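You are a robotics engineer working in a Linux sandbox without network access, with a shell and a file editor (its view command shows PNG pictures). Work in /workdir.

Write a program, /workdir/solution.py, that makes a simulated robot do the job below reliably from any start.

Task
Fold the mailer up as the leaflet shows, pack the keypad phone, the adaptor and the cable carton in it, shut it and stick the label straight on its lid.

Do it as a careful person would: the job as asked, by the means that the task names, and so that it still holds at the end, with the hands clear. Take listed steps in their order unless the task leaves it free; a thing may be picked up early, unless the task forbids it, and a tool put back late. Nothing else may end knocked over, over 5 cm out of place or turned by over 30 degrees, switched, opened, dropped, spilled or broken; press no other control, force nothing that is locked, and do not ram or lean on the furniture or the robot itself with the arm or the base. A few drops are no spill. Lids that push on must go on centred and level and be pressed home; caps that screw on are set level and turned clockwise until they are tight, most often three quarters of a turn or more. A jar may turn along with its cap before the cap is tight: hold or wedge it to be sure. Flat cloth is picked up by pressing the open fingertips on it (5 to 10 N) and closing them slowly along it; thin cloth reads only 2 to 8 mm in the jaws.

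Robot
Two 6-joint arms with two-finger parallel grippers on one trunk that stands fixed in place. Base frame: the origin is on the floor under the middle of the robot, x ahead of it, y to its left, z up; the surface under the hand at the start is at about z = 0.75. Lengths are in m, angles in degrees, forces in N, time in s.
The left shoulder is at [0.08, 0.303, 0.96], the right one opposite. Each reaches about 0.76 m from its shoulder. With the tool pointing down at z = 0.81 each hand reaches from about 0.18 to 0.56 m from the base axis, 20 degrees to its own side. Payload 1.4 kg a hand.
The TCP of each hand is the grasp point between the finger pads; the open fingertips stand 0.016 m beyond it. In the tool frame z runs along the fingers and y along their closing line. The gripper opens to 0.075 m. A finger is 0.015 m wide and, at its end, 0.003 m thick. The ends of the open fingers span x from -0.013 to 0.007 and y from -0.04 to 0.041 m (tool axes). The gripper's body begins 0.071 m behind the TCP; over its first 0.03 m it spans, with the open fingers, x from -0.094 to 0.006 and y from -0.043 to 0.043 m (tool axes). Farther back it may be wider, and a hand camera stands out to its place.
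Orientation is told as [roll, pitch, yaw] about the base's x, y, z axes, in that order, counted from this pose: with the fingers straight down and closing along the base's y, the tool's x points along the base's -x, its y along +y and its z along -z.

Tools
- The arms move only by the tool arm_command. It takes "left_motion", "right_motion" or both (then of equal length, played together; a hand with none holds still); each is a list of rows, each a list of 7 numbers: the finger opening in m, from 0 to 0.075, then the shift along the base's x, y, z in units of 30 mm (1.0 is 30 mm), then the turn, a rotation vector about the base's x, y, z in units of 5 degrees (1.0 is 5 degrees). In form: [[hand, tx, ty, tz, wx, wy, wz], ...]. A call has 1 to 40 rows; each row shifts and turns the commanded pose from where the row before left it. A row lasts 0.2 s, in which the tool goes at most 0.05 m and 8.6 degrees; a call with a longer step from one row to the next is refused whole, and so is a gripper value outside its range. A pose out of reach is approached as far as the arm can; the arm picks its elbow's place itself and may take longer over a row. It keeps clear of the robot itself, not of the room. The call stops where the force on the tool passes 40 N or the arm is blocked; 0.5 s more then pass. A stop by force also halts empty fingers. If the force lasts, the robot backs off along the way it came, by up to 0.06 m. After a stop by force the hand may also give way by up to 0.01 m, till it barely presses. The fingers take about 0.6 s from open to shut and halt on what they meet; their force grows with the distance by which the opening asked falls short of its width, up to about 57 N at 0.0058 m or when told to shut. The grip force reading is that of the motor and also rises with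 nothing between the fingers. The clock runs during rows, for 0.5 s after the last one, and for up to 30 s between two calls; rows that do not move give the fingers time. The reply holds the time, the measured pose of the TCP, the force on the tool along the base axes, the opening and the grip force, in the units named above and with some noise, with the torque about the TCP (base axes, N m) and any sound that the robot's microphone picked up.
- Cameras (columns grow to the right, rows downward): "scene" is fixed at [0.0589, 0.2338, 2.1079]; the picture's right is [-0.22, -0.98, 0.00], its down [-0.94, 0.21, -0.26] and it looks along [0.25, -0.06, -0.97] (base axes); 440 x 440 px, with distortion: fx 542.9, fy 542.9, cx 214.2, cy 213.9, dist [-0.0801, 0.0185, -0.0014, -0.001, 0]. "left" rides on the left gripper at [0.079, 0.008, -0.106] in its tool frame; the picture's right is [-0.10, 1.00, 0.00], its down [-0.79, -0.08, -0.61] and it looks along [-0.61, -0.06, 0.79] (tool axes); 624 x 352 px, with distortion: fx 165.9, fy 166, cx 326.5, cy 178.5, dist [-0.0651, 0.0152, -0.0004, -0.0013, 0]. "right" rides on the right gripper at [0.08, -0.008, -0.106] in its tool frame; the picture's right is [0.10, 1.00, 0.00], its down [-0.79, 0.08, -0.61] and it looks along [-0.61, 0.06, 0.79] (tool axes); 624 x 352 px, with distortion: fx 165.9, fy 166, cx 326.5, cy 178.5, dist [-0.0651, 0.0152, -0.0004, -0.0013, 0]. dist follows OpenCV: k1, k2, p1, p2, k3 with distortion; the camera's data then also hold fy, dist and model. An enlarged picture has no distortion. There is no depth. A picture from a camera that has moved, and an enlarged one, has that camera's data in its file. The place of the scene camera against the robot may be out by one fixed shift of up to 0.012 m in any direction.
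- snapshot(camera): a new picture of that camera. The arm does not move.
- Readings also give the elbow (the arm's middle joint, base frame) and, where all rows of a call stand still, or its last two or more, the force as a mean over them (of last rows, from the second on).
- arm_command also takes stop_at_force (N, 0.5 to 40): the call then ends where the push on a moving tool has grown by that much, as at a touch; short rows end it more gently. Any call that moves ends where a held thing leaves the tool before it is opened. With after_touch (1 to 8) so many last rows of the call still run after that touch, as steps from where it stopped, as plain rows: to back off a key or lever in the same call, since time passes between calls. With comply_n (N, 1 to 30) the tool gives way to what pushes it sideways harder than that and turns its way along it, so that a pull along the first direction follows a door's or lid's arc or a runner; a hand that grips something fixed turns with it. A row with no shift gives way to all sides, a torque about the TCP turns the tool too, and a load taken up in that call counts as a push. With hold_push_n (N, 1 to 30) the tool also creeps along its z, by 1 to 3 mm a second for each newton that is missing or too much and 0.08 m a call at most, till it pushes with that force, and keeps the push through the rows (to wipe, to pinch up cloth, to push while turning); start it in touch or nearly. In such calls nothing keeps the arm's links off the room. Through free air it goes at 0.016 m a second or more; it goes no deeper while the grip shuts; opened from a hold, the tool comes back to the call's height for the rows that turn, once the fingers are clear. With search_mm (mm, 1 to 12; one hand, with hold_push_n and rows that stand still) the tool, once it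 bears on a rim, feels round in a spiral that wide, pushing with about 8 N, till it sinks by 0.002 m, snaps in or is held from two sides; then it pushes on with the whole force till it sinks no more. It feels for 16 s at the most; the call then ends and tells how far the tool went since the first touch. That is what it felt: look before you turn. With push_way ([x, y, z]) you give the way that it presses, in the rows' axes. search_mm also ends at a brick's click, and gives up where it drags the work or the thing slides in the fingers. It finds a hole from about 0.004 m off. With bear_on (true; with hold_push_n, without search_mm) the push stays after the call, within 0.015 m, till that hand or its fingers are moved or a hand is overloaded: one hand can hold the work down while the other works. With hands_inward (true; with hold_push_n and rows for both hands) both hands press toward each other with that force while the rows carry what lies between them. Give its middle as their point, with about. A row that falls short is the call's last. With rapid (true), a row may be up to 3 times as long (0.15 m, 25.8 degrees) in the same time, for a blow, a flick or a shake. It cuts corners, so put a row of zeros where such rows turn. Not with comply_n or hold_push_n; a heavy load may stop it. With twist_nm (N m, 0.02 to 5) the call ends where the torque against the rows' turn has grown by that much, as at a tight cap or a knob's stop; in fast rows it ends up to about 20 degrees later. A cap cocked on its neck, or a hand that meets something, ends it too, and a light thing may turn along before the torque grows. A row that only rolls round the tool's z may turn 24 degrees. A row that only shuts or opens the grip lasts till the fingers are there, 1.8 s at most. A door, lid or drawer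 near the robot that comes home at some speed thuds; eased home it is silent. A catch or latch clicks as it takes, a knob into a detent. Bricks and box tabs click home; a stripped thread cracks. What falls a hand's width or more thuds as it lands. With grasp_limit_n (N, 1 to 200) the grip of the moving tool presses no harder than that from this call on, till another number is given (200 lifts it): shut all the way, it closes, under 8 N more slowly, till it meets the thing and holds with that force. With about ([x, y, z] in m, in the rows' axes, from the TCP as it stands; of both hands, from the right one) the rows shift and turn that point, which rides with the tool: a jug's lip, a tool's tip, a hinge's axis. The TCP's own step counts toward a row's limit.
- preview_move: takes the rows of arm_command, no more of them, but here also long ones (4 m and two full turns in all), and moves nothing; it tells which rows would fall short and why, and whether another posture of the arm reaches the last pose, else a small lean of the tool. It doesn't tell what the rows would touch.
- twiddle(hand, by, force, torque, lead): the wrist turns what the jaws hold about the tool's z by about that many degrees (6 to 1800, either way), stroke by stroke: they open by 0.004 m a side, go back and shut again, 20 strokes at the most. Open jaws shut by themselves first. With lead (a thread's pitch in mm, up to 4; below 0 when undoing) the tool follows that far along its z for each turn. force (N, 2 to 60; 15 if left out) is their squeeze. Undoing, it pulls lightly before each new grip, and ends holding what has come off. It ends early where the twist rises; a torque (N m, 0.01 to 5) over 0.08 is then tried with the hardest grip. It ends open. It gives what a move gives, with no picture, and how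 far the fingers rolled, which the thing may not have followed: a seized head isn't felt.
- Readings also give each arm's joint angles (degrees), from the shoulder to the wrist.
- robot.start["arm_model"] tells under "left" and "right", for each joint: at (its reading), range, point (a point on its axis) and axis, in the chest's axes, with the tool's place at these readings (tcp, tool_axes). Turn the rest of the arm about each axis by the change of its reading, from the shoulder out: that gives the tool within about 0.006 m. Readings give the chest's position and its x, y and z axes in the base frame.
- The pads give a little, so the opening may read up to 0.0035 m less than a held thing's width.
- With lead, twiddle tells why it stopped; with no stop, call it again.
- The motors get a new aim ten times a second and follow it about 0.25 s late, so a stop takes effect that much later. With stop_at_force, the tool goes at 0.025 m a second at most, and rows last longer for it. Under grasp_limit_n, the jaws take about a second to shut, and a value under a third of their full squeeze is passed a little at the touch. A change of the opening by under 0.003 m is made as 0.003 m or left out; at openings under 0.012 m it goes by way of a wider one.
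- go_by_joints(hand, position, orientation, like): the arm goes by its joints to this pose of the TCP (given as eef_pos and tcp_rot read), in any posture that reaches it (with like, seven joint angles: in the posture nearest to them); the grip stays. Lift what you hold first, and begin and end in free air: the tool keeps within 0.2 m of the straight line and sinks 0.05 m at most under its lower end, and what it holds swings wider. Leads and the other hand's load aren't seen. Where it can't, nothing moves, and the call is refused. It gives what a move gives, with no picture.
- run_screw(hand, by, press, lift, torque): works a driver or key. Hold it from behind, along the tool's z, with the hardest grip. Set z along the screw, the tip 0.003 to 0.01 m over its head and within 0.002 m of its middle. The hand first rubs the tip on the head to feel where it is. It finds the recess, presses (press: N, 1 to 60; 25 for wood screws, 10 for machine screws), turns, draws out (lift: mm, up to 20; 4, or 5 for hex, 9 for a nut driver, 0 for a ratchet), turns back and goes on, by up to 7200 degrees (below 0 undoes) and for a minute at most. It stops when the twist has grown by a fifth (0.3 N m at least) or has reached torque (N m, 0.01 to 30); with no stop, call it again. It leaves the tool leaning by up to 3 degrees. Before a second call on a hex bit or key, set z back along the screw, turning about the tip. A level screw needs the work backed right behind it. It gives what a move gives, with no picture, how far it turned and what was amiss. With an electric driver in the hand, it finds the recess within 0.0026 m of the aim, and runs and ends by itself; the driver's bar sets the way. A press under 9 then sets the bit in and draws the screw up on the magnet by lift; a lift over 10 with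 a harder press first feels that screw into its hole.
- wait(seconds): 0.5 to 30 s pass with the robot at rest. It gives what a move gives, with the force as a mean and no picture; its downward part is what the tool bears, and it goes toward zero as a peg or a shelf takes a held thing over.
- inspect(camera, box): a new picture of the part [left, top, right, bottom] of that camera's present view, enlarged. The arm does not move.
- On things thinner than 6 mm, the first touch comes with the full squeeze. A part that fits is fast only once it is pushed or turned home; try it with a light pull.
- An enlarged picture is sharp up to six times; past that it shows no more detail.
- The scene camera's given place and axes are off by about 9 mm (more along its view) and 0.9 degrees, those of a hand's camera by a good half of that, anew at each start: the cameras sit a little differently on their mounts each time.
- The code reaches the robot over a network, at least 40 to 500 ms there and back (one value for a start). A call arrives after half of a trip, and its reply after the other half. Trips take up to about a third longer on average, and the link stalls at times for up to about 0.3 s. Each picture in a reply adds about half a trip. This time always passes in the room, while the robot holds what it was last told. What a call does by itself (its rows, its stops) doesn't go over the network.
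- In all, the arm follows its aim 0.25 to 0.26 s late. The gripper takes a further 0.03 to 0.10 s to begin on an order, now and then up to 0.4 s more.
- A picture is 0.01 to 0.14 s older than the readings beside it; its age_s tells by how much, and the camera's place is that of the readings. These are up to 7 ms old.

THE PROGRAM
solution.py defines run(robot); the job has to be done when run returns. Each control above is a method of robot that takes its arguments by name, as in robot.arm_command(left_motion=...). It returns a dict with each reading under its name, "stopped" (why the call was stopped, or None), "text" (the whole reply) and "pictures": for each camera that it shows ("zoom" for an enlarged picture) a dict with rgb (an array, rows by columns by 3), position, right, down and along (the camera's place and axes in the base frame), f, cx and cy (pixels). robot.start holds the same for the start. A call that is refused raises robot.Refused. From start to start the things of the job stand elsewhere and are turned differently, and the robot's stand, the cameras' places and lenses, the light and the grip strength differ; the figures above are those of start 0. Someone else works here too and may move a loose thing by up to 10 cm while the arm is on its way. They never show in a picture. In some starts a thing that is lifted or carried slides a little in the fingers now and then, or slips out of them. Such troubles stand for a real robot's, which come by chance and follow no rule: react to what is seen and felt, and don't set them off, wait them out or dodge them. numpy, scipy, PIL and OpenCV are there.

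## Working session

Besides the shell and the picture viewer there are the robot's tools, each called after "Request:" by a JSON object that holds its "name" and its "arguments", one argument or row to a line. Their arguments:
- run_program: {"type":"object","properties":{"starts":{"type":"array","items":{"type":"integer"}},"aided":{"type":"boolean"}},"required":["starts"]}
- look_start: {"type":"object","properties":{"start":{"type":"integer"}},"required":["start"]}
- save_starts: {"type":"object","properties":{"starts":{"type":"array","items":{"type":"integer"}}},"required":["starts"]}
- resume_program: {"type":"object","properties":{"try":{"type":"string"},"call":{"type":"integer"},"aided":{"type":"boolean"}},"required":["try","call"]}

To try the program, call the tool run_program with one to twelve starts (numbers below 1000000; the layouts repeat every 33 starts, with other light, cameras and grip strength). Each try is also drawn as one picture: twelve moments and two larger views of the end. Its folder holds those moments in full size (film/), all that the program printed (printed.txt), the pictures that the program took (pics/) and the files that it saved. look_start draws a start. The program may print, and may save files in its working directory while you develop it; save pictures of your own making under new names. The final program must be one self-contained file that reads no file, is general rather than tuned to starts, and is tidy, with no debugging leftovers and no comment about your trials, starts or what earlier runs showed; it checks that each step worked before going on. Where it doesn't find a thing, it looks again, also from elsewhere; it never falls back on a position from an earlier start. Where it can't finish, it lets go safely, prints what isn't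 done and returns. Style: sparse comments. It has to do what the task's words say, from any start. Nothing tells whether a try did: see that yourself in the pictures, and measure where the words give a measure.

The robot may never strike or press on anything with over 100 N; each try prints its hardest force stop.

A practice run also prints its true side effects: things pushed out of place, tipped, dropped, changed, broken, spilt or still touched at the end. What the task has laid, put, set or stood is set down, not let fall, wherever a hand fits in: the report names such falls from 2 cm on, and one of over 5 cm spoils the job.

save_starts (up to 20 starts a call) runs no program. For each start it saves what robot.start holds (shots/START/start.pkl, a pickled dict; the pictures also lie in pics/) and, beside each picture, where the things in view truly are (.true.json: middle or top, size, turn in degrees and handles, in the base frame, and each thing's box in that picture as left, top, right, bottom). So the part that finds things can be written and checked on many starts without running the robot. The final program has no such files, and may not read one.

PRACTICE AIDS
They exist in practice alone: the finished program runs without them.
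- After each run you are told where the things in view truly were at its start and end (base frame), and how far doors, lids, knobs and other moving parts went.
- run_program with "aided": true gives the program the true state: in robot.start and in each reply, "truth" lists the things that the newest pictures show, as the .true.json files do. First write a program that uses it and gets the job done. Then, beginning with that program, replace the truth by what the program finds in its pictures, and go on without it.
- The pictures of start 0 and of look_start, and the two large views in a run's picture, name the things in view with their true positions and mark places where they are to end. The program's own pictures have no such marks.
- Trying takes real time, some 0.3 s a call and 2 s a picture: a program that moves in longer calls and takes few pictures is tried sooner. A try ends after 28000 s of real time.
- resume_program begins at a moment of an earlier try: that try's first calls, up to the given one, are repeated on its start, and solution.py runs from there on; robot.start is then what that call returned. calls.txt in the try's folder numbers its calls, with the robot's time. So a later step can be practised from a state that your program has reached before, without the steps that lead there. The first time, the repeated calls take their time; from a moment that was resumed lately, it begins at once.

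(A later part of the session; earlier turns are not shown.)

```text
truly, parts that move: mailer left front ear turns from 90 (shut) to 0 (open) degrees: -0 at the start, -0 to 172 on the way, 83.5 at the end; mailer right inner wall turns from 90 (shut) to 0 (open) degrees: 0 at the start, 0 to 1.3 on the way, 0.8 at the end; mailer right wall top turns from 90 (shut) to 0 (open) degrees: 0 at the start, -0.9 to 2.2 on the way, 1.1 at the end; mailer front wall turns from 90 (shut) to 0 (open) degrees: 0 at the start, 0 to 100.2 on the way, 49.3 at the end; mailer left outer wall turns from 90 (shut) to 0 (open) degrees: -0 at the start, -0 to 90.5 on the way, 88.5 at the end; mailer left wall top turns from 90 (shut) to 0 (open) degrees: 0 at the start, -0.2 to 49.5 on the way, 25 at the end; mailer left inner wall turns from 90 (shut) to 0 (open) degrees: 0 at the start, 0 to 118.9 on the way, 70.2 at the end; mailer right outer wall turns from 90 (shut) to 0 (open) degrees: -0 at the start, -0 to 7.3 on the way, 0.5 at the end
exception in fold_left_side

start 13: the program ran to its end; ended at 516 s after 293 calls; force stops 0; side effects: none; picture: runs/091_start13/film.png
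truly, at the start (base frame, m): mailer middle [0.361, 0.028, 0.751], turned -86.0 degrees; keypad phone middle [0.355, 0.357, 0.758], turned 131.0 degrees; mailer inside top [0.365, 0.028, 0.753], turned -86.0 degrees; adaptor middle [0.561, 0.262, 0.761], turned 79.0 degrees; cable carton middle [0.627, 0.171, 0.759], turned -80.0 degrees; label middle [0.492, -0.286, 0.825], turned -69.0 degrees; mailer left wall top middle [0.35, 0.19, 0.751], turned to 0.0 degrees (shut 90.0, open 0.0); mailer left inner wall middle [0.348, 0.224, 0.751], turned to 0.0 degrees (shut 90.0, open 0.0); mailer left outer wall middle [0.352, 0.155, 0.751], turned to -0.0 degrees (shut 90.0, open 0.0); mailer left front ear middle [0.269, 0.139, 0.751], turned to -0.0 degrees (shut 90.0, open 0.0); mailer left back ear middle [0.437, 0.149, 0.751], turned to 0.0 degrees (shut 90.0, open 0.0); mailer front wall middle [0.276, 0.023, 0.751], turned to 0.0 degrees (shut 90.0, open 0.0); mailer left lid wing middle [0.523, 0.146, 0.751], turned to 0.0 degrees (shut 90.0, open 0.0); mailer back wall middle [0.446, 0.034, 0.751], turned to -0.0 degrees (shut 90.0, open 0.0); green lead middle [0.353, 0.451, 0.752]; green plug middle [0.462, 0.427, 0.756], turned -90.0 degrees
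truly, at the end (base frame, m): mailer middle [0.395, 0.044, 0.752], turned -81.0 degrees; keypad phone middle [0.355, 0.357, 0.758], turned 131.0 degrees; mailer inside top [0.399, 0.045, 0.753], turned -81.0 degrees; adaptor middle [0.561, 0.262, 0.761], turned 79.0 degrees; cable carton middle [0.627, 0.171, 0.759], turned -80.0 degrees; label middle [0.492, -0.286, 0.825], turned -69.0 degrees; blue lead middle [0.353, 0.563, 0.752]; green lead middle [0.353, 0.451, 0.752]; blue plug middle [0.461, 0.539, 0.755], turned -90.0 degrees; blue plug middle [0.46, 0.587, 0.754], turned -90.0 degrees; green plug middle [0.462, 0.475, 0.756], turned -90.0 degrees; yellow plug middle [0.464, 0.649, 0.755], turned -90.0 degrees; green plug middle [0.462, 0.427, 0.756], turned -90.0 degrees; label feeder middle [0.54, -0.268, 0.787], turned -69.0 degrees; mailer left wall top middle [0.375, 0.179, 0.804], turned to 23.0 degrees (shut 90.0, open 0.0); mailer right inner wall middle [0.425, -0.15, 0.752], turned to 0.7 degrees (shut 90.0, open 0.0)
truly, parts that move: mailer left wall top turns from 90 (shut) to 0 (open) degrees: 0 at the start, 0 to 49.5 on the way, 23 at the end; mailer left inner wall turns from 90 (shut) to 0 (open) degrees: 0 at the start, 0 to 120.8 on the way, 71.7 at the end; mailer left outer wall turns from 90 (shut) to 0 (open) degrees: -0 at the start, -0 to 90.5 on the way, 51.5 at the end; mailer left front ear turns from 90 (shut) to 0 (open) degrees: -0 at the start, -0 to 172 on the way, 82.6 at the end; mailer left back ear turns from 90 (shut) to 0 (open) degrees: 0 at the start, -12.3 to 169.8 on the way, 87.6 at the end; mailer front wall turns from 90 (shut) to 0 (open) degrees: 0 at the start, 0 to 98.9 on the way, 49 at the end; mailer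 left lid wing turns from 90 (shut) to 0 (open) degrees: 0 at the start, 0 to 13.9 on the way, 1.3 at the end; mailer back wall turns from 90 (shut) to 0 (open) degrees: -0 at the start, -0 to 143.3 on the way, 76.8 at the end
exception in fold_left_side

start 17: the program ran to its end; ended at 620 s after 362 calls; force stops 3, the hardest at 42 N; side effects: none; picture: runs/091_start17/film.png
truly, at the start (base frame, m): mailer middle [0.538, 0.035, 0.751], turned 90.0 degrees; keypad phone middle [0.413, 0.391, 0.758], turned 21.0 degrees; mailer inside top [0.534, 0.035, 0.753], turned 90.0 degrees; adaptor middle [0.431, 0.252, 0.761], turned 166.0 degrees; cable carton middle [0.592, 0.378, 0.759], turned -127.0 degrees; label middle [0.621, -0.251, 0.825], turned -93.0 degrees; mailer tuck flap middle [0.289, 0.037, 0.751], turned to -0.0 degrees (shut 90.0, open 0.0); mailer left lid wing middle [0.368, -0.071, 0.751], turned to 0.0 degrees (shut 90.0, open 0.0); mailer lid middle [0.369, 0.037, 0.751], turned to -0.0 degrees (shut 90.0, open 0.0); blue lead middle [0.453, 0.613, 0.752]; green lead middle [0.453, 0.501, 0.752]; mailer left back ear middle [0.453, -0.08, 0.751], turned to 0.0 degrees (shut 90.0, open 0.0); mailer back wall middle [0.453, 0.036, 0.751], turned to -0.0 degrees (shut 90.0, open 0.0); mailer right lid wing middle [0.37, 0.144, 0.751], turned to 0.0 degrees (shut 90.0, open 0.0); mailer right back ear middle [0.455, 0.152, 0.751], turned to 0.0 degrees (shut 90.0, open 0.0); mailer left outer wall middle [0.537, -0.092, 0.751], turned to -0.0 degrees (shut 90.0, open 0.0)
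truly, at the end (base frame, m): mailer middle [0.387, 0.072, 0.751], turned -76.0 degrees; keypad phone middle [0.413, 0.391, 0.758], turned 21.0 degrees; mailer inside top [0.391, 0.073, 0.753], turned -76.0 degrees; adaptor middle [0.51, 0.381, 0.761], turned -150.0 degrees; cable carton middle [0.592, 0.378, 0.759], turned -127.0 degrees; label middle [0.621, -0.251, 0.825], turned -93.0 degrees; green lead middle [0.453, 0.501, 0.752]; blue lead middle [0.453, 0.613, 0.752]; green plug middle [0.562, 0.525, 0.756], turned -90.0 degrees; blue plug middle [0.561, 0.589, 0.755], turned -90.0 degrees; green plug middle [0.562, 0.477, 0.756], turned -90.0 degrees; mailer left wall top middle [0.353, 0.204, 0.804], turned to 27.8 degrees (shut 90.0, open 0.0); blue plug middle [0.56, 0.637, 0.754], turned -90.0 degrees; mailer left inner wall middle [0.36, 0.178, 0.822], turned to 73.5 degrees (shut 90.0, open 0.0); mailer left lid wing middle [0.438, 0.197, 0.864], turned to 0.5 degrees (shut 90.0, open 0.0); yellow plug middle [0.564, 0.699, 0.755], turned -90.0 degrees
truly, parts that move: mailer tuck flap turns from 90 (shut) to 0 (open) degrees: -0 at the start, -0 to 0.2 on the way, 0.1 at the end; mailer left lid wing turns from 90 (shut) to 0 (open) degrees: 0 at the start, 0 to 14.1 on the way, 0.5 at the end; mailer lid turns from 90 (shut) to 0 (open) degrees: -0 at the start, -0 to 9 on the way, 0.7 at the end; mailer left back ear turns from 90 (shut) to 0 (open) degrees: 0 at the start, -13.4 to 169.6 on the way, 87.5 at the end; mailer back wall turns from 90 (shut) to 0 (open) degrees: -0 at the start, -0 to 143.6 on the way, 76.5 at the end; mailer right lid wing turns from 90 (shut) to 0 (open) degrees: 0 at the start, 0 to 0.3 on the way, 0.2 at the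 end; mailer right back ear turns from 90 (shut) to 0 (open) degrees: 0 at the start, -13.4 to 162.3 on the way, 83.4 at the end; mailer left outer wall turns from 90 (shut) to 0 (open) degrees: -0 at the start, -0 to 91.3 on the way, 84.3 at the end
exception in fold_left_side

start 22: the program ran to its end; ended at 423 s after 230 calls; force stops 0; side effects: none; picture: runs/091_start22/film.png
truly, at the start (base frame, m): mailer middle [0.383, -0.005, 0.751], turned -96.0 degrees; keypad phone middle [0.407, 0.303, 0.758], turned 165.0 degrees; mailer inside top [0.387, -0.005, 0.753], turned -96.0 degrees; adaptor middle [0.557, 0.204, 0.761], turned -84.0 degrees; cable carton middle [0.68, 0.129, 0.759], turned 166.0 degrees; label middle [0.544, -0.313, 0.825], turned -106.0 degrees; mailer right front ear middle [0.287, -0.111, 0.751], turned to -0.0 degrees (shut 90.0, open 0.0); mailer right outer wall middle [0.369, -0.132, 0.751], turned to -0.0 degrees (shut 90.0, open 0.0); mailer right wall top middle [0.365, -0.166, 0.751], turned to 0.0 degrees (shut 90.0, open 0.0); mailer front wall middle [0.299, 0.005, 0.751], turned to -0.0 degrees (shut 90.0, open 0.0); mailer right inner wall middle [0.361, -0.2, 0.751], turned to 0.0 degrees (shut 90.0, open 0.0); mailer right back ear middle [0.454, -0.13, 0.751], turned to 0.0 degrees (shut 90.0, open 0.0); mailer back wall middle [0.468, -0.014, 0.751], turned to -0.0 degrees (shut 90.0, open 0.0); mailer left front ear middle [0.313, 0.12, 0.751], turned to -0.0 degrees (shut 90.0, open 0.0); mailer left wall top middle [0.401, 0.157, 0.751], turned to 0.0 degrees (shut 90.0, open 0.0); mailer left inner wall middle [0.405, 0.191, 0.751], turned to 0.0 degrees (shut 90.0, open 0.0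)
truly, at the end (base frame, m): mailer middle [0.424, -0.035, 0.751], turned -89.0 degrees; keypad phone middle [0.407, 0.303, 0.758], turned 165.0 degrees; mailer inside top [0.428, -0.035, 0.753], turned -89.0 degrees; adaptor middle [0.557, 0.204, 0.761], turned -84.0 degrees; cable carton middle [0.68, 0.129, 0.759], turned 166.0 degrees; label middle [0.544, -0.313, 0.825], turned -106.0 degrees; blue lead middle [0.403, 0.513, 0.752]; green lead middle [0.403, 0.401, 0.752]; blue plug middle [0.51, 0.537, 0.754], turned -90.0 degrees; blue plug middle [0.511, 0.489, 0.755], turned -90.0 degrees; green plug middle [0.512, 0.425, 0.756], turned -90.0 degrees; mailer right inner wall middle [0.426, -0.232, 0.752], turned to 0.7 degrees (shut 90.0, open 0.0); green plug middle [0.512, 0.377, 0.756], turned -90.0 degrees; mailer right wall top middle [0.425, -0.197, 0.752], turned to -0.8 degrees (shut 90.0, open 0.0); mailer right front ear middle [0.364, -0.14, 0.787], turned to 60.6 degrees (shut 90.0, open 0.0); label feeder middle [0.593, -0.327, 0.787], turned -106.0 degrees
truly, parts that move: mailer right front ear turns from 90 (shut) to 0 (open) degrees: -0 at the start, -0 to 149.6 on the way, 60.6 at the end; mailer right outer wall turns from 90 (shut) to 0 (open) degrees: -0 at the start, -0.1 to 2.7 on the way, 0.2 at the end; mailer right wall top turns from 90 (shut) to 0 (open) degrees: 0 at the start, -0.9 to 1 on the way, -0.8 at the end; mailer front wall turns from 90 (shut) to 0 (open) degrees: -0 at the start, -0 to 99.6 on the way, 44.4 at the end; mailer right inner wall turns from 90 (shut) to 0 (open) degrees: 0 at the start, 0 to 1.3 on the way, 0.7 at the end; mailer right back ear turns from 90 (shut) to 0 (open) degrees: 0 at the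 start, -12 to 160.5 on the way, 83.3 at the end; mailer back wall turns from 90 (shut) to 0 (open) degrees: -0 at the start, -0 to 143 on the way, 77.1 at the end; mailer left front ear turns from 90 (shut) to 0 (open) degrees: -0 at the start, -0 to 172 on the way, 89.5 at the end
bad after fold_right_ears

start 14: the program ran to its end; ended at 529 s after 313 calls; force stops 5, the hardest at 45 N; side effects: none; picture: runs/091_start14/film.png
truly, at the start (base frame, m): mailer middle [0.368, 0.135, 0.751], turned -85.0 degrees; keypad phone middle [0.323, 0.42, 0.758], turned 140.0 degrees; mailer inside top [0.372, 0.136, 0.753], turned -85.0 degrees; adaptor middle [0.55, 0.33, 0.761], turned -119.0 degrees; cable carton middle [0.453, 0.349, 0.759], turned -92.0 degrees; label middle [0.484, -0.156, 0.825], turned -83.0 degrees; mailer right front ear middle [0.295, 0.012, 0.751], turned to -0.0 degrees (shut 90.0, open 0.0); mailer left inner wall middle [0.351, 0.331, 0.751], turned to 0.0 degrees (shut 90.0, open 0.0); mailer left wall top middle [0.354, 0.297, 0.751], turned to 0.0 degrees (shut 90.0, open 0.0); mailer right outer wall middle [0.379, 0.008, 0.751], turned to -0.0 degrees (shut 90.0, open 0.0); mailer front wall middle [0.283, 0.128, 0.751], turned to 0.0 degrees (shut 90.0, open 0.0); mailer right wall top middle [0.382, -0.027, 0.751], turned to 0.0 degrees (shut 90.0, open 0.0); mailer left outer wall middle [0.357, 0.262, 0.751], turned to -0.0 degrees (shut 90.0, open 0.0); mailer left front ear middle [0.274, 0.244, 0.751], turned to -0.0 degrees (shut 90.0, open 0.0); mailer right inner wall middle [0.385, -0.061, 0.751], turned to 0.0 degrees (shut 90.0, open 0.0); green lead middle [0.353, 0.551, 0.752]
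truly, at the end (base frame, m): mailer middle [0.399, 0.011, 0.751], turned -102.0 degrees; keypad phone middle [0.323, 0.42, 0.758], turned 140.0 degrees; mailer inside top [0.403, 0.01, 0.753], turned -102.0 degrees; adaptor middle [0.55, 0.33, 0.761], turned -119.0 degrees; cable carton middle [0.453, 0.349, 0.759], turned -92.0 degrees; label middle [0.484, -0.156, 0.825], turned -83.0 degrees; green lead middle [0.353, 0.551, 0.752]; green plug middle [0.462, 0.575, 0.756], turned -90.0 degrees; green plug middle [0.462, 0.527, 0.756], turned -90.0 degrees; mailer right inner wall middle [0.357, -0.181, 0.753], turned to 1.1 degrees (shut 90.0, open 0.0); mailer right wall top middle [0.364, -0.148, 0.752], turned to 1.1 degrees (shut 90.0, open 0.0); mailer right lid wing middle [0.456, -0.112, 0.864], turned to -1.2 degrees (shut 90.0, open 0.0); mailer right outer wall middle [0.372, -0.114, 0.752], turned to 0.0 degrees (shut 90.0, open 0.0)
truly, parts that move: mailer right front ear turns from 90 (shut) to 0 (open) degrees: -0 at the start, -0 to 166.2 on the way, 84.5 at the end; mailer left inner wall turns from 90 (shut) to 0 (open) degrees: 0 at the start, 0 to 125.2 on the way, 72.5 at the end; mailer left wall top turns from 90 (shut) to 0 (open) degrees: 0 at the start, -0.1 to 53.6 on the way, 26.6 at the end; mailer right outer wall turns from 90 (shut) to 0 (open) degrees: -0 at the start, -0.1 to 4.3 on the way, 0 at the end; mailer front wall turns from 90 (shut) to 0 (open) degrees: 0 at the start, 0 to 95.8 on the way, 47.2 at the end; mailer right wall top turns from 90 (shut) to 0 (open) degrees: 0 at the start, -1 to 1.6 on the way, 1.1 at the end; mailer left outer wall turns from 90 (shut) to 0 (open) degrees: -0 at the start, -0 to 90.5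 on the way, 89.3 at the end; mailer left front ear turns from 90 (shut) to 0 (open) degrees: -0 at the start, -0 to 172 on the way, 81.5 at the end
exception in fold_left_side

start 15: the program ran to its end; ended at 1001 s after 552 calls; force stops 2, the hardest at 40 N; side effects: none; picture: runs/091_start15/film.png
truly, at the start (base frame, m): mailer middle [0.405, 0.136, 0.751], turned -115.0 degrees; keypad phone middle [0.384, 0.422, 0.758], turned -8.0 degrees; mailer inside top [0.409, 0.134, 0.753], turned -115.0 degrees; adaptor middle [0.667, 0.326, 0.761], turned 76.0 degrees; cable carton middle [0.484, 0.441, 0.759], turned -55.0 degrees; label middle [0.543, -0.134, 0.825], turned -85.0 degrees; mailer right inner wall middle [0.321, -0.042, 0.751], turned to 0.0 degrees (shut 90.0, open 0.0); mailer right wall top middle [0.336, -0.011, 0.751], turned to 0.0 degrees (shut 90.0, open 0.0); mailer right front ear middle [0.28, 0.067, 0.751], turned to -0.0 degrees (shut 90.0, open 0.0); mailer right outer wall middle [0.351, 0.021, 0.751], turned to -0.0 degrees (shut 90.0, open 0.0); mailer right back ear middle [0.432, -0.005, 0.751], turned to 0.0 degrees (shut 90.0, open 0.0); mailer left front ear middle [0.379, 0.277, 0.751], turned to -0.0 degrees (shut 90.0, open 0.0); mailer front wall middle [0.328, 0.173, 0.751], turned to 0.0 degrees (shut 90.0, open 0.0); mailer left outer wall middle [0.46, 0.251, 0.751], turned to -0.0 degrees (shut 90.0, open 0.0); mailer back wall middle [0.483, 0.099, 0.751], turned to -0.0 degrees (shut 90.0, open 0.0); mailer right lid wing middle [0.513, -0.034, 0.751], turned to 0.0 degrees (shut 90.0, open 0.0)
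truly, at the end (base frame, m): mailer middle [0.385, 0.066, 0.751], turned -84.0 degrees; cable carton middle [0.388, 0.094, 0.779], turned -86.0 degrees; label middle [0.381, 0.063, 0.814], turned -84.0 degrees; green lead middle [0.403, 0.551, 0.752]; blue lead middle [0.403, 0.663, 0.752]; green plug middle [0.512, 0.575, 0.756], turned -90.0 degrees; green plug middle [0.512, 0.527, 0.756], turned -90.0 degrees; blue plug middle [0.511, 0.639, 0.755], turned -90.0 degrees; blue plug middle [0.51, 0.687, 0.754], turned -90.0 degrees; yellow plug middle [0.514, 0.749, 0.755], turned -90.0 degrees
truly, parts that move: mailer right inner wall turns from 90 (shut) to 0 (open) degrees: 0 at the start, 0 to 109.1 on the way, 95.6 at the end; mailer right wall top turns from 90 (shut) to 0 (open) degrees: 0 at the start, -1 to 98.2 on the way, 83.7 at the end; mailer right front ear turns from 90 (shut) to 0 (open) degrees: -0 at the start, -0 to 162.9 on the way, 89.5 at the end; mailer right outer wall turns from 90 (shut) to 0 (open) degrees: -0 at the start, -0.1 to 90.4 on the way, 89.6 at the end; mailer right back ear turns from 90 (shut) to 0 (open) degrees: 0 at the start, -14.9 to 160.7 on the way, 89.5 at the end; mailer left front ear turns from 90 (shut) to 0 (open) degrees: -0 at the start, -0 to 172 on the way, 89.5 at the end; mailer front wall turns from 90 (shut) to 0 (open) degrees: 0 at the start, 0 to 99.7 on the way, 89.3 at the end; mailer left outer wall turns from 90 (shut) to 0 (open) degrees: -0 at the start, -0 to 90.4 on the way, 89.6 at the end
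all steps
```

```bash
cd /workdir; for s in 3 7 8 10 13 17 14; do echo "== $s"; grep -E "Trouble" runs/091_start$s/log.txt | tail -1; done; awk '/#### fold_right_ears/{f=1} f' runs/091_start7/log.txt | cut -c1-200 | head -90
```

```text
== 3
<run_path>.Trouble: the tabs of the left wall did not click home
== 7
<run_path>.Trouble: the tabs of the left wall did not click home
== 8
<run_path>.Trouble: the tabs of the left wall did not click home
== 10
<run_path>.Trouble: the tabs of the left wall did not click home
== 13
<run_path>.Trouble: the tabs of the left wall did not click home
== 17
<run_path>.Trouble: the tabs of the left wall did not click home
== 14
<run_path>.Trouble: the tabs of the left wall did not click home
#### fold_right_ears call 222 t=352 real 906
222 #### m[11 3 1] 0 bw=86 fw=87 lbe=90 lfe=89 llwg=6 rfe=89
== ckpt fold_right_ears call 222
223 straddle_+1 R[-20 -92 100] F[-2 -2 -2] w36 m[12 2 1] 0 bw=86 fw=87 lbe=90 lfe=90 rbe=84 rfe=89
224 follow+5 R[-1 -92 72] F[-2 -1 0] w36 m[12 2 1] 0 fw=87 lbe=90 lfe=90 rbe=84 rfe=89
225 straddle_+3 R[10 -94 9] F[0 0 1] w36 m[12 2 1] 0 lbe=90 lfe=90 rbe=84 rfe=89
226 take_ears+2 R[12 -93 10] F[-1 -2 1] w2 g56 m[12 2 1] 0 lbe=90 lfe=90 rbe=90 rfe=90
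227 take_ears+3 R[7 -92 4] F[-1 -1 15] w2 g56 m[12 2 1] 0 lbe=90 lfe=89 rbe=90 rfe=90
228 release+2 L[11 93 13] F[-1 1 -3] w2 g56 m[12 3 2] 0 lbe=90 lfe=90 rbe=90 rfe=90
229 release+3 L[14 90 15] F[0 0 -1] w26 m[12 3 1] 0 bw=86 lbe=86 lfe=90 rbe=90 rfe=90
230 let_go+3 L[-39 91 111] F[0 0 -1] w26 m[12 3 2] 0 bw=86 fw=49 lfe=90 llwg=6 rbe=90 rfe=89
232 carry+5 R[23 -118 14] F[-2 0 0] w2 g56 m[29 -21 3] -3 t1 bw=84 fw=49 lbe=86 rbe=91 rfe=89
233 follow+5 R[24 -118 14] F[-2 -1 0] w2 g56 m[29 -21 3] -3 t2 bw=84 fw=49 lbe=86 rbe=91 rfe=89
234 follow+5 R[27 -117 17] F[2 1 -1] w2 g56 m[31 -21 4] -3 t3 bw=83 fw=49 lbe=86 rbe=92 rfe=89
235 carry+8 R[19 -118 4] F[-4 0 15] w2 g56 m[30 -22 2] -4 bw=86 fw=49 lbe=86 rbe=91 rfe=89
   .measure 0.28 (0.430 0.089 6) err [11  4  2] 1 t0 {'back': 86.9, 'lid': 0.0} [86.1, 1.0, 48.7]
   track [430.  89.] 6.4 {} True
236 seen m[11 4 2] 1 bw=86 fw=49 lbe=86 rbe=91 rfe=89
   .carry True
237 raise_sid+6 L[3 249 102] F[0 0 0] w0 m[11 4 2] 1 bw=86 fw=49 rbe=91 rfe=89
238 raise_sid+7 R[16 -96 13] F[2 2 0] w2 g56 m[18 3 17] -1 t8 bw=86 fw=49 rbe=89 rfe=89 row=7
239 raise_sid+8 L[4 205 44] F[-2 -1 1] w0 m[20 -1 17] -1 t8 bw=86 liw=2 low=5 lwt=3 rbe=89 rfe=89 row=7
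240 raise_sid+9 R[10 -92 3] F[0 0 12] w2 g56 m[19 5 2] -2 bw=87 liw=8 low=18 lwt=9 rbe=89 rfe=89
241 follow+5 L[3 186 69] F[1 3 -1] w0 m[19 5 2] -2 bw=87 liw=10 low=31 lwt=11 rbe=88 rfe=89
242 follow+5 L[0 158 91] F[1 2 0] w0 m[18 4 2] -1 lfe=90 liw=7 llwg=6 low=51 lwt=8 rbe=89 rfe=89
243 follow+5 L[0 132 106] F[1 1 -1] w0 m[18 4 2] -1 lfe=90 liw=7 llwg=6 low=66 lwt=8 rbe=89 rfe=89
244 follow+5 L[0 101 112] F[0 1 -1] w0 m[18 4 2] -1 lbe=89 lfe=90 liw=6 llwg=6 low=83 lwt=7 rbe=89 rfe=89
   .raise_side True
245 follow+5 L[1 83 111] F[-1 4 1] w0 m[17 4 2] -1 lbe=90 lfe=91 liw=8 llwg=6 low=90 lwt=10 rbe=90 rfe=89
246 follow+5 L[2 75 102] F[-2 2 2] w20 m[16 3 2] -0 lbe=90 lfe=93 liw=14 llwg=6 low=90 lwt=30 rbe=90 rfe=89
247 follow+5 L[2 71 91] F[-2 1 1] w45 m[16 2 2] -0 lbe=90 lfe=96 liw=15 llwg=6 low=90 lwt=49 rbe=91 rfe=89
248 follow+5 L[2 70 75] F[-3 2 2] w58 m[16 2 2] -0 lbe=90 lfe=94 liw=45 llwg=6 low=90 lwt=42 rbe=91 rfe=89
249 follow+5 L[3 75 61] F[-2 1 6] w58 m[16 2 1] -0 lbe=90 lfe=92 liw=76 llwg=6 low=90 lwt=28 rbe=91 rfe=89
250 follow+5 L[8 73 54] F[-2 -2 10] w58 m[16 2 1] -0 lbe=90 lfe=92 liw=91 llwg=6 low=90 lwt=20 rbe=91 rfe=89
251 follow+5 L[8 74 52] F[-4 -1 12] w58 m[16 2 1] -0 lbe=90 lfe=91 liw=94 llwg=6 low=90 lwt=18 rbe=91 rfe=89
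252 follow+5 L[8 75 51] F[-4 0 14] w58 m[16 2 1] -0 lbe=90 lfe=91 liw=97 llwg=6 low=90 lwt=16 rbe=91 rfe=89
253 follow+5 L[7 75 50] F[-4 -1 16] w58 m[16 2 1] -0 lbe=90 lfe=91 liw=98 llwg=6 low=90 lwt=16 rbe=91 rfe=89
254 roll_side+6 L[21 74 40] F[-8 -3 23] w56 g6 m[19 4 1] -1 lbe=90 lfe=90 liw=102 llwg=6 low=90 lwt=14 rbe=89 rfe=89
255 roll_side+12 L[24 73 44] F[-5 6 12] w46 g56 m[20 4 1] -2 lbe=89 lfe=89 liw=108 llwg=6 low=89 lwt=14 rbe=89 rfe=89
256 roll_side+15 L[23 72 46] F[-6 3 21] w49 g10 m[20 4 1] -2 lbe=90 lfe=91 liw=102 llwg=6 low=90 lwt=15 rbe=89 rfe=89
257 roll_side+16 L[18 75 36] F[-7 5 35] w49 g9 m[20 4 1] -2 lbe=90 lfe=91 liw=104 llwg=6 low=90 lwt=15 rbe=89 rfe=89
258 roll_side+17 L[22 76 39] F[-8 5 26] w42 g50 m[20 4 1] -2 lbe=89 lfe=89 liw=109 llwg=6 low=89 lwt=16 rbe=89 rfe=89
259 roll_side+18 L[22 76 39] F[-7 4 26] w41 g46 m[20 4 1] -2 lbe=89 lfe=89 liw=109 llwg=6 low=89 lwt=16 rbe=89 rfe=89
260 roll_side+11 L[29 76 47] F[-3 4 6] w42 g27 m[20 4 2] -2 lbe=89 lfe=89 liw=107 llwg=6 low=89 lwt=18 rbe=88 rfe=89
261 roll_side+12 L[28 78 45] F[-4 4 17] w36 g49 m[21 4 1] -2 lbe=89 lfe=89 liw=111 llwg=6 low=89 lwt=18 rbe=88 rfe=89
262 roll_side+15 L[27 76 45] F[-5 2 20] w39 g8 m[21 4 1] -2 lbe=90 lfe=91 liw=105 llwg=6 low=90 lwt=21 rbe=88 rfe=89
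263 roll_side+16 L[22 78 34] F[-5 3 29] w39 g10 m[21 4 1] -2 lbe=90 lfe=91 liw=106 llwg=6 low=90 lwt=22 rbe=88 rfe=89
264 roll_side+17 L[27 79 41] F[-6 5 22] w32 g51 m[21 4 1] -2 lbe=89 lfe=89 liw=113 llwg=6 low=89 lwt=23 rbe=88 rfe=89
265 roll_side+18 L[27 80 41] F[-5 4 22] w32 g45 m[21 4 1] -2 lbe=89 lfe=89 liw=113 llwg=6 low=89 lwt=25 rbe=88 rfe=89
266 roll_side+11 L[30 78 45] F[-1 0 2] w40 m[21 4 1] -2 lbe=89 lfe=88 liw=102 llwg=6 low=88 lwt=29 rbe=89 rfe=89
267 roll_side+12 L[28 82 42] F[-3 4 16] w26 g56 m[21 4 1] -2 lbe=89 lfe=89 liw=115 llwg=6 low=89 lwt=29 rbe=89 rfe=89
268 roll_side+15 L[28 81 41] F[-3 1 17] w31 g10 m[21 4 1] -2 lbe=89 lfe=89 liw=108 llwg=6 low=89 lwt=32 rbe=88 rfe=89
269 roll_side+16 L[22 82 28] F[-2 1 25] w31 g11 m[21 4 1] -2 lbe=89 lfe=90 liw=111 llwg=6 low=89 lwt=35 rbe=88 rfe=89
270 roll_side+17 L[27 83 34] F[-3 4 19] w23 g51 m[21 4 1] -2 lbe=90 lfe=89 liw=116 llwg=6 low=90 lwt=37 rbe=89 rfe=89
271 roll_side+18 L[27 84 34] F[-3 3 20] w23 g48 m[21 4 1] -2 lbe=90 lfe=90 liw=116 llwg=6 low=90 lwt=39 rbe=89 rfe=89
272 roll_side+11 L[27 81 37] F[1 -1 1] w40 m[21 4 1] -2 lbe=89 lfe=89 liw=108 llwg=6 low=89 lwt=35 rbe=89 rfe=89
273 roll_side+12 L[25 84 35] F[-1 3 11] w21 g55 m[20 4 1] -1 lbe=90 lfe=90 liw=119 llwg=6 low=90 lwt=39 rbe=89 rfe=89
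274 roll_side+15 L[24 82 34] F[-1 2 13] w26 g12 m[20 4 1] -1 lbe=90 lfe=90 liw=112 llwg=6 low=90 lwt=41 rbe=89 rfe=89
275 roll_side+16 L[18 84 24] F[-1 1 23] w26 g10 m[21 4 1] -1 lbe=90 lfe=90 liw=112 llwg=6 low=90 lwt=42 rbe=89 rfe=89
276 roll_side+17 L[23 86 29] F[-1 2 17] w16 g51 m[21 4 1] -1 lbe=90 lfe=90 liw=120 llwg=6 low=90 lwt=46 rbe=89 rfe=89
277 roll_side+18 L[23 86 29] F[0 2 16] w15 g45 m[21 4 1] -1 lbe=90 lfe=90 liw=119 llwg=6 low=90 lwt=49 rbe=89 rfe=89
#### FAIL fold_left_side Traceback (most recent call last):
  File "solution.py", line 2499, in steps
    try: step()
         ~~~~^^
  File "solution.py", line 2186, in fold_left_side
    if abs(self.mailer.folds["back"] - 86) < 3.5 + attempt and self.raise_side("left") and self.roll_side("left"):
                                                                                           ~~~~~~~~~~~~~~^^^^^^^^
  File "solution.py", line 2423, in g
    r = f(self, *a, **k)
  File "solution.py", line 1580, in roll_side
    raise Trouble(f"the tabs of the {hand} wall did not click home")
<run_path>.Trouble: the tabs of the left wall did not click home

278 release+2 L[27 87 33] F[-1 1 -1] w14 g41 m[20 4 2] -1 lbe=90 lfe=90 liw=119 llwg=6 low=90 lwt=51 rbe=89 rfe=89
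279 release+3 L[28 81 36] F[0 0 1] w40 m[21 4 2] -2 lbe=89 lfe=89 liw=105 llwg=6 low=88 lwt=38 rbe=89 rfe=89
280 let_go+3 L[-29 86 123] F[2 0 0] w40 m[18 2 2] -0 bw=90 lfe=83 liw=71 llwg=6 lwt=26 rbe=91 rfe=89
282 release+2 R[16 -93 8] F[0 0 0] w2 g56 m[18 2 2] -0 bw=90 fw=49 lbe=86 rbe=91 rfe=89
283 release+3 R[16 -93 8] F[1 0 -1] w27 m[18 2 1] -0 bw=76 fw=49 lbe=86 rbe=84 rfe=89
284 let_go+3 R[-37 -90 97] F[2 1 0] w27 m[18 2 1] -0 bw=76 fw=49 rbe=84 rfe=89
```

```bash
cd /workdir && awk '/#### fold_right_ears/{f=1} /#### fold_left_side/{f=0} f' runs/088_start7/log.txt | cut -c1-200 | head -60
```

```text
#### fold_right_ears call 279 t=410 real 982
279 #### m[12 4 1] 1 bw=91 fw=87 lfe=87 llwg=5 rbe=90 rfe=90
== ckpt fold_right_ears call 279
280 carry+7 R[-25 -104 14] F[3 2 -2] w2 g56 m[9 -12 4] -14 t1 bw=91 fw=87 lfe=87 llwg=5 rbe=90 rfe=90
281 follow+5 R[-25 -103 12] F[1 0 0] w2 g55 m[9 -12 3] -14 t1 bw=91 fw=87 lfe=87 llwg=5 rbe=90 rfe=90
282 follow+5 R[-23 -104 14] F[1 1 -1] w2 g56 m[11 -12 4] -14 t1 bw=91 fw=87 lfe=87 llwg=5 rbe=90 rfe=90
283 follow+5 R[-18 -100 19] F[-1 -1 -1] w2 g56 m[16 -8 10] -14 t1 bw=91 fw=87 lfe=87 llwg=5 rbe=90 rfe=90
284 follow+5 R[-18 -100 19] F[1 1 -1] w2 g56 m[16 -7 10] -14 t1 bw=91 fw=87 lfe=87 llwg=5 rbe=90 rfe=90
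285 carry+10 R[-26 -101 3] F[-1 2 17] w2 g56 m[11 -9 1] -14 bw=91 fw=87 lfe=87 llwg=5 rbe=90 rfe=90
   .measure {} 0.34 (0.443 0.098 -5) [91.4, 0.5]
   .measure {} 0.37 (0.444 0.098 -5) [91.4, 0.5]
   track [440. 100.] -5.0 {} False
287 seen m[13 5 1] 1 bw=91 fw=87 lfe=87 llwg=5 rbe=90 rfe=90
288 raise_sid+6 L[-2 248 103] F[-3 -3 1] w0 m[13 5 1] 1 bw=91 fw=87 rbe=90 rfe=90
289 raise_sid+7 R[7 -94 12] F[3 4 -1] w2 g56 m[14 6 18] 1 t9 bw=91 fw=87 rbe=90 rfe=90 row=9
290 raise_sid+8 L[1 206 45] F[-2 -1 0] w0 m[16 4 18] 1 t9 bw=91 fw=87 liw=2 low=5 lwt=2 rbe=90 rfe=90 row=9
291 raise_sid+9 R[2 -91 3] F[1 2 15] w2 g56 m[14 8 2] 1 t1 bw=92 fw=88 liw=8 low=18 lwt=9 rbe=90 rfe=90
292 follow+5 L[2 191 66] F[2 4 -1] w0 m[14 8 2] 1 bw=92 fw=88 liw=10 low=27 lwt=11 rbe=90 rfe=90
293 follow+5 L[-1 156 91] F[3 3 -1] w0 m[14 8 2] 1 fw=88 lfe=87 liw=7 llwg=5 low=52 lwt=8 rbe=90 rfe=90
294 follow+5 L[-1 138 102] F[2 4 0] w0 m[14 8 3] 1 t1 fw=88 lfe=87 liw=6 llwg=5 low=62 lwt=7 rbe=90 rfe=90
295 follow+5 L[5 132 107] F[2 10 0] w0 m[18 5 5] 0 t2 fw=88 lfe=87 liw=10 llwg=5 low=60 lwt=9 rbe=92 rfe=91 row=2
296 follow+5 L[5 129 107] F[0 10 0] w0 m[19 3 5] 0 t2 fw=88 lfe=87 liw=10 llwg=5 low=60 lwt=9 rbe=92 rfe=92 row=2
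297 follow+5 L[4 128 106] F[-1 10 1] w0 m[19 3 5] 0 t2 fw=88 lfe=87 liw=10 llwg=5 low=59 lwt=10 rbe=92 rfe=92 row=2
298 follow+5 L[4 128 105] F[0 10 2] w0 m[19 2 5] 0 t2 fw=88 lfe=87 liw=11 llwg=5 low=59 lwt=10 rbe=92 rfe=92 row=2
299 follow+5 L[7 125 103] F[2 14 0] w0 m[22 -9 3] 0 t1 fw=88 lfe=87 liw=12 llwg=5 low=58 lwt=11 rbe=90 rfe=90 row=2
300 follow+5 L[6 127 102] F[-2 21 0] w18 m[24 -21 3] 1 t1 fw=88 liw=13 llwg=5 low=57 lwt=11 rbe=87 rfe=88 row=2
301 follow+5 L[5 143 102] F[-3 24 6] w43 m[24 -21 1] 1 fw=88 liw=16 llwg=7 low=55 lwt=13 rbe=88 rfe=88
302 follow+5 L[3 149 102] F[-5 24 14] w55 m[24 -21 1] 1 bw=92 fw=88 liw=26 llwg=7 lwt=15 rbe=88 rfe=88
  [303] STOP stopped in row 2 (left hand): the force on the tool passed its limit at 40 N (the readings are from after the stop); the commanded pose is now the measured one [1.5, 0.4, 1.1] [-0.1, -0.8
303 follow+5 L[11 108 73] F[1 1 1] w55 m[28 -16 2] 0 lbe=89 lfe=88 liw=82 llwg=6 low=37 lwt=40 rbe=90 rfe=90
304 roll_side+5 L[32 102 61] F[-13 5 28] w57 m[41 -20 2] -6 t1 lbe=88 lfe=89 liw=84 llwg=6 low=41 lwt=40 rbe=91 rfe=91
305 roll_side+11 L[34 77 60] F[-10 2 24] w0 m[41 -20 2] -6 t1 lbe=88 lfe=83 liw=84 llwg=6 low=39 lwt=40 rbe=91 rfe=91
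306 roll_side+12 L[34 78 58] F[-10 3 28] w0 m[41 -20 2] -6 t1 lbe=88 lfe=83 liw=84 llwg=6 low=38 lwt=40 rbe=92 rfe=91
  [307] STOP stopped in row 3 (left hand): the force on the tool passed its limit at 43 N (the readings are from after the stop); the commanded pose is now the measured one [0.4, 1.1, 2.2] [0.6, -0.9,
307 roll_side+13 L[41 84 66] F[0 1 2] w4 m[43 -19 2] -6 t1 lbe=88 lfe=83 liw=86 llwg=6 low=36 lwt=38 rbe=92 rfe=91
  [308] STOP stopped in row 9 (left hand): the force on the tool passed its limit at 40 N (the readings are from after the stop); the commanded pose is now the measured one [-0.1, 1.3, 0.7] [-1.3, -0.
308 roll_side+14 L[12 100 13] F[0 1 1] w1 m[38 -18 2] -3 t1 fw=88 lbe=87 lfe=85 liw=140 lwt=39 rbe=90 rfe=90
309 roll_side+15 L[12 100 12] F[1 0 1] w1 m[38 -18 2] -3 t1 fw=88 lbe=87 lfe=85 liw=140 lwt=39 rbe=90 rfe=90
310 roll_side+10 L[5 109 20] F[0 5 1] w39 m[38 -20 2] -3 fw=88 lbe=87 lfe=86 liw=139 low=5 lwt=34 rbe=90 rfe=91
311 roll_side+11 L[-4 93 10] F[1 0 2] w0 m[38 -19 2] -3 fw=88 lbe=87 lfe=86 liw=147 low=2 lwt=34 rbe=90 rfe=90
312 roll_side+12 L[-5 92 9] F[0 0 7] w0 m[38 -19 2] -3 t1 fw=88 lbe=87 lfe=86 liw=147 lwt=34 rbe=90 rfe=90
313 roll_side+13 L[-11 93 5] F[-2 1 24] w0 m[37 -19 2] -3 t1 fw=88 lbe=87 lfe=86 liw=148 lwt=32 rbe=90 rfe=90
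314 roll_side+14 L[-6 92 8] F[-3 2 16] w0 m[38 -19 2] -3 t1 fw=88 lbe=87 lfe=86 liw=149 lwt=31 rbe=90 rfe=90
315 roll_side+15 L[-6 92 8] F[-2 1 14] w0 m[38 -19 2] -3 t1 fw=88 lbe=87 lfe=86 liw=149 lwt=31 rbe=90 rfe=90
316 roll_side+10 L[-1 109 16] F[0 6 -1] w40 m[39 -20 2] -4 t1 fw=88 lbe=87 lfe=87 liw=147 low=4 lwt=30 rbe=90 rfe=90
317 roll_side+11 L[-9 94 10] F[0 0 2] w0 m[39 -20 2] -3 t1 fw=88 lbe=87 lfe=87 liw=149 low=4 lwt=31 rbe=90 rfe=90
318 roll_side+12 L[-13 94 6] F[1 -1 5] w0 m[39 -20 2] -3 t1 fw=88 lbe=87 lfe=87 liw=149 lwt=31 rbe=90 rfe=90
319 roll_side+13 L[-17 95 2] F[-2 1 24] w0 m[39 -20 3] -4 t1 fw=88 lbe=87 lfe=87 liw=150 lwt=31 rbe=90 rfe=90
320 roll_side+14 L[-13 95 4] F[-3 0 17] w0 m[39 -20 3] -4 t1 fw=88 lbe=87 lfe=87 liw=150 lwt=31 rbe=90 rfe=90
321 roll_side+15 L[-13 95 4] F[-4 1 15] w0 m[39 -20 2] -4 t1 fw=88 lbe=87 lfe=87 liw=150 lwt=31 rbe=90 rfe=90
322 roll_side+10 L[-7 108 12] F[0 3 -1] w39 m[41 -20 3] -5 t1 fw=88 lbe=87 lfe=104 liw=146 low=4 lwt=30 rbe=90 rfe=90
323 roll_side+11 L[-17 96 5] F[0 0 1] w0 m[42 -19 3] -5 t1 fw=88 lbe=87 lfe=87 liw=125 low=7 lwt=24 rbe=90 rfe=90
324 roll_side+12 L[-18 95 3] F[-1 1 6] w0 m[42 -19 3] -5 t1 fw=88 lbe=87 lfe=87 liw=124 low=7 lwt=24 rbe=90 rfe=90
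325 roll_side+13 L[-21 95 1] F[-3 2 25] w0 m[42 -19 3] -5 t1 fw=88 lbe=87 lfe=87 liw=123 low=7 lwt=24 rbe=90 rfe=90
326 roll_side+14 L[-19 95 3] F[-4 1 15] w0 m[42 -19 3] -5 t1 fw=88 lbe=87 lfe=87 liw=123 low=7 lwt=24 rbe=90 rfe=90
327 roll_side+15 L[-19 95 3] F[-4 2 14] w0 m[42 -19 3] -5 t1 fw=88 lbe=87 lfe=87 liw=123 low=7 lwt=24 rbe=90 rfe=90
#### FAIL fold_left_side Traceback (most recent call last):
  File "solution.py", line 2183, in steps
    try: step()
         ~~~~^^
```

```bash
cd /workdir && for s in 1 3 4 8 10 12 13 17 22 131; do echo "== 088 $s"; grep -E -A4 "take_ears\+" runs/088_start$s/log.txt | awk 'NR<=12' | grep -E "take_ears|let_go|release|carry" | cut -c1-150 | head -7; done
```

```text
== 088 1
== 088 3
216 take_ears+2 R[-20 -92 99] F[-1 0 0] w36 m[8 7 2] 2 bw=90 lbe=89 lfe=89 rbe=84 rfe=100
221 take_ears+4 R[4 -94 11] F[0 0 1] w36 m[8 7 2] 2 fw=87 lbe=89 lfe=89 rbe=84 rfe=100
222 take_ears+5 R[4 -93 10] F[0 1 0] w2 g53 m[8 7 2] 2 fw=87 lbe=89 lfe=89 rbe=88 rfe=88
223 take_ears+6 R[1 -94 6] F[-1 1 13] w2 g53 m[8 7 1] 2 fw=87 lbe=89 lfe=89 rbe=88 rfe=88
224 release+2 L[12 95 15] F[0 0 -2] w2 g53 m[8 7 2] 2 fw=87 lbe=89 lfe=89 rbe=88 rfe=88
225 release+3 L[12 94 16] F[0 0 -1] w30 m[8 7 1] 2 fw=87 lbe=85 lfe=89 rbe=88 rfe=88
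226 let_go+4 L[-39 93 111] F[1 0 -1] w30 m[8 7 1] 2 bw=90 fw=87 lfe=89 rbe=88 rfe=88
== 088 4
== 088 8
253 take_ears+2 R[-21 -92 100] F[1 0 1] w36 m[-1 0 1] -0 bw=89 fw=87 lbe=90 lfe=91 rbe=85 rfe=90
256 take_ears+4 R[6 -92 12] F[-1 -1 2] w36 m[-1 0 1] -0 fw=87 lbe=91 lfe=91 rbe=85 rfe=90
257 take_ears+5 R[6 -92 11] F[0 -1 4] w2 g59 m[-1 0 1] -0 fw=87 lbe=91 lfe=91 rbe=91 rfe=91
258 take_ears+6 R[3 -92 8] F[0 -1 15] w2 g59 m[-1 0 1] -0 fw=87 lbe=91 lfe=91 rbe=91 rfe=90
259 release+2 L[11 94 12] F[-1 0 -3] w2 g59 m[-1 0 2] -0 fw=87 lbe=90 lfe=91 rbe=90 rfe=90
260 release+3 L[10 93 14] F[0 0 -1] w30 m[-1 0 1] -0 fw=87 lbe=87 lfe=89 rbe=90 rfe=90
261 let_go+4 L[-42 92 108] F[0 0 -2] w30 m[-1 0 1] -0 bw=89 fw=87 lfe=89 rbe=90 rfe=90
== 088 10
275 take_ears+2 R[-19 -91 100] F[1 0 0] w36 m[4 -1 1] 0 bw=88 fw=88 lbe=92 lfe=92 rbe=86 rfe=88
277 take_ears+4 R[7 -91 13] F[0 0 0] w36 m[4 -1 1] 0 bw=88 fw=88 lbe=92 lfe=92 rbe=86 rfe=88
278 take_ears+5 R[6 -92 11] F[0 0 1] w2 g54 m[4 -1 1] 0 fw=88 lbe=92 lfe=92 rbe=92 rfe=92
279 take_ears+6 R[4 -92 8] F[1 1 17] w2 g54 m[4 -1 1] 0 fw=88 lbe=92 lfe=92 rbe=91 rfe=91
280 release+2 L[6 91 10] F[-3 0 1] w2 g54 m[4 -1 1] 0 fw=88 lbe=92 lfe=92 rbe=91 rfe=91
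281 release+3 L[6 91 10] F[0 0 1] w30 m[4 -1 1] 0 fw=88 lbe=87 lfe=88 rbe=91 rfe=91
282 let_go+4 L[-46 92 100] F[0 1 -2] w30 m[4 -1 1] 0 bw=88 fw=88 lfe=88 rbe=91 rfe=91
== 088 12
287 take_ears+2 R[-18 -89 100] F[0 0 0] w36 m[5 0 1] -1 bw=87 fw=88 lbe=92 lfe=92 rbe=83 rfe=90
291 take_ears+4 R[4 -94 11] F[0 0 0] w36 m[5 0 1] -1 fw=88 lbe=92 lfe=92 rbe=83 rfe=90
292 take_ears+5 R[4 -94 10] F[0 0 2] w2 g58 m[5 0 1] -1 fw=88 lbe=92 lfe=92 rbe=88 rfe=88
293 take_ears+6 R[2 -94 8] F[1 1 16] w2 g58 m[5 0 1] -1 fw=88 lbe=92 lfe=92 rbe=88 rfe=88
294 release+2 L[10 93 11] F[-1 1 -1] w2 g58 m[5 0 1] -1 fw=88 lbe=92 lfe=92 rbe=88 rfe=88
295 release+3 L[8 91 10] F[0 1 0] w30 m[6 0 1] -1 fw=88 lbe=87 lfe=88 rbe=88 rfe=88
296 let_go+4 L[-47 94 99] F[0 1 -2] w30 m[6 0 1] -1 bw=88 fw=88 lfe=88 rbe=88 rfe=88
== 088 13
== 088 17
289 take_ears+2 R[-20 -91 100] F[0 -1 2] w36 m[11 -8 1] -0 bw=86 fw=86 lbe=89 lfe=89 rbe=80 rfe=96
294 take_ears+4 R[5 -93 12] F[0 0 1] w36 m[11 -8 1] -0 fw=86 lbe=89 lfe=89 rbe=80 rfe=96
295 take_ears+5 R[4 -92 10] F[1 2 1] w2 g59 m[11 -8 1] -0 fw=86 lbe=89 lfe=89 rbe=80 rfe=89
296 take_ears+6 R[3 -93 9] F[1 1 16] w2 g59 m[11 -8 1] -0 fw=86 lbe=89 lfe=89 rbe=80 rfe=89
297 release+2 L[10 94 10] F[-2 2 2] w2 g60 m[11 -8 1] -0 fw=86 lbe=89 lfe=89 rbe=80 rfe=89
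298 release+3 L[9 91 10] F[-1 1 0] w30 m[11 -8 2] -0 fw=86 lbe=86 lfe=87 rbe=80 rfe=90
299 let_go+4 L[-46 94 96] F[1 0 -3] w30 m[10 -8 2] -0 bw=77 fw=86 lbe=86 lfe=87 rbe=80 rfe=89
== 088 22
223 take_ears+2 R[-19 -93 101] F[1 0 0] w36 m[12 -2 1] -0 bw=86 fw=87 lbe=92 lfe=92 rbe=83 rfe=90
225 take_ears+4 R[5 -91 12] F[0 0 2] w36 m[12 -2 1] -0 fw=87 lbe=92 lfe=92 rbe=83 rfe=90
226 take_ears+5 R[5 -91 11] F[-1 1 1] w2 g56 m[12 -2 1] -0 fw=87 lbe=92 lfe=92 rbe=91 rfe=91
227 take_ears+6 R[2 -92 8] F[1 1 14] w2 g56 m[12 -2 1] -0 fw=87 lbe=92 lfe=92 rbe=91 rfe=91
228 release+2 L[9 94 12] F[-1 1 0] w2 g56 m[12 -2 1] -0 fw=87 lbe=92 lfe=92 rbe=91 rfe=91
229 release+3 L[8 90 12] F[0 0 -1] w30 m[12 -2 1] -0 bw=86 fw=87 lbe=87 lfe=88 rbe=91 rfe=91
230 let_go+4 L[-47 95 98] F[0 1 -1] w30 m[12 -2 1] -0 bw=86 fw=87 lbe=87 lfe=88 rbe=91 rfe=90
== 088 131
224 take_ears+2 R[-19 -91 100] F[-1 0 0] w36 m[-4 5 2] 0 bw=87 fw=88 lbe=92 lfe=92 rbe=86 rfe=90
226 take_ears+4 R[5 -92 11] F[0 2 1] w36 m[-4 5 2] 0 fw=88 lbe=92 lfe=92 rbe=86 rfe=90
227 take_ears+5 R[6 -92 10] F[0 0 0] w2 g58 m[-4 5 2] 0 fw=88 lbe=92 lfe=92 rbe=88 rfe=88
228 take_ears+6 R[3 -94 7] F[-1 0 14] w2 g58 m[-4 5 1] 0 fw=88 lbe=92 lfe=92 rbe=89 rfe=88
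229 release+2 L[11 92 14] F[-3 2 0] w2 g58 m[-4 5 2] 0 fw=88 lbe=92 lfe=92 rbe=89 rfe=88
230 release+3 L[10 90 15] F[-1 0 0] w30 m[-4 5 1] 0 bw=87 fw=88 lbe=86 lfe=89 rbe=89 rfe=89
231 let_go+4 L[-43 92 106] F[1 -1 -1] w30 m[-4 5 1] 0 bw=87 fw=88 lfe=89 rbe=89 rfe=89
```

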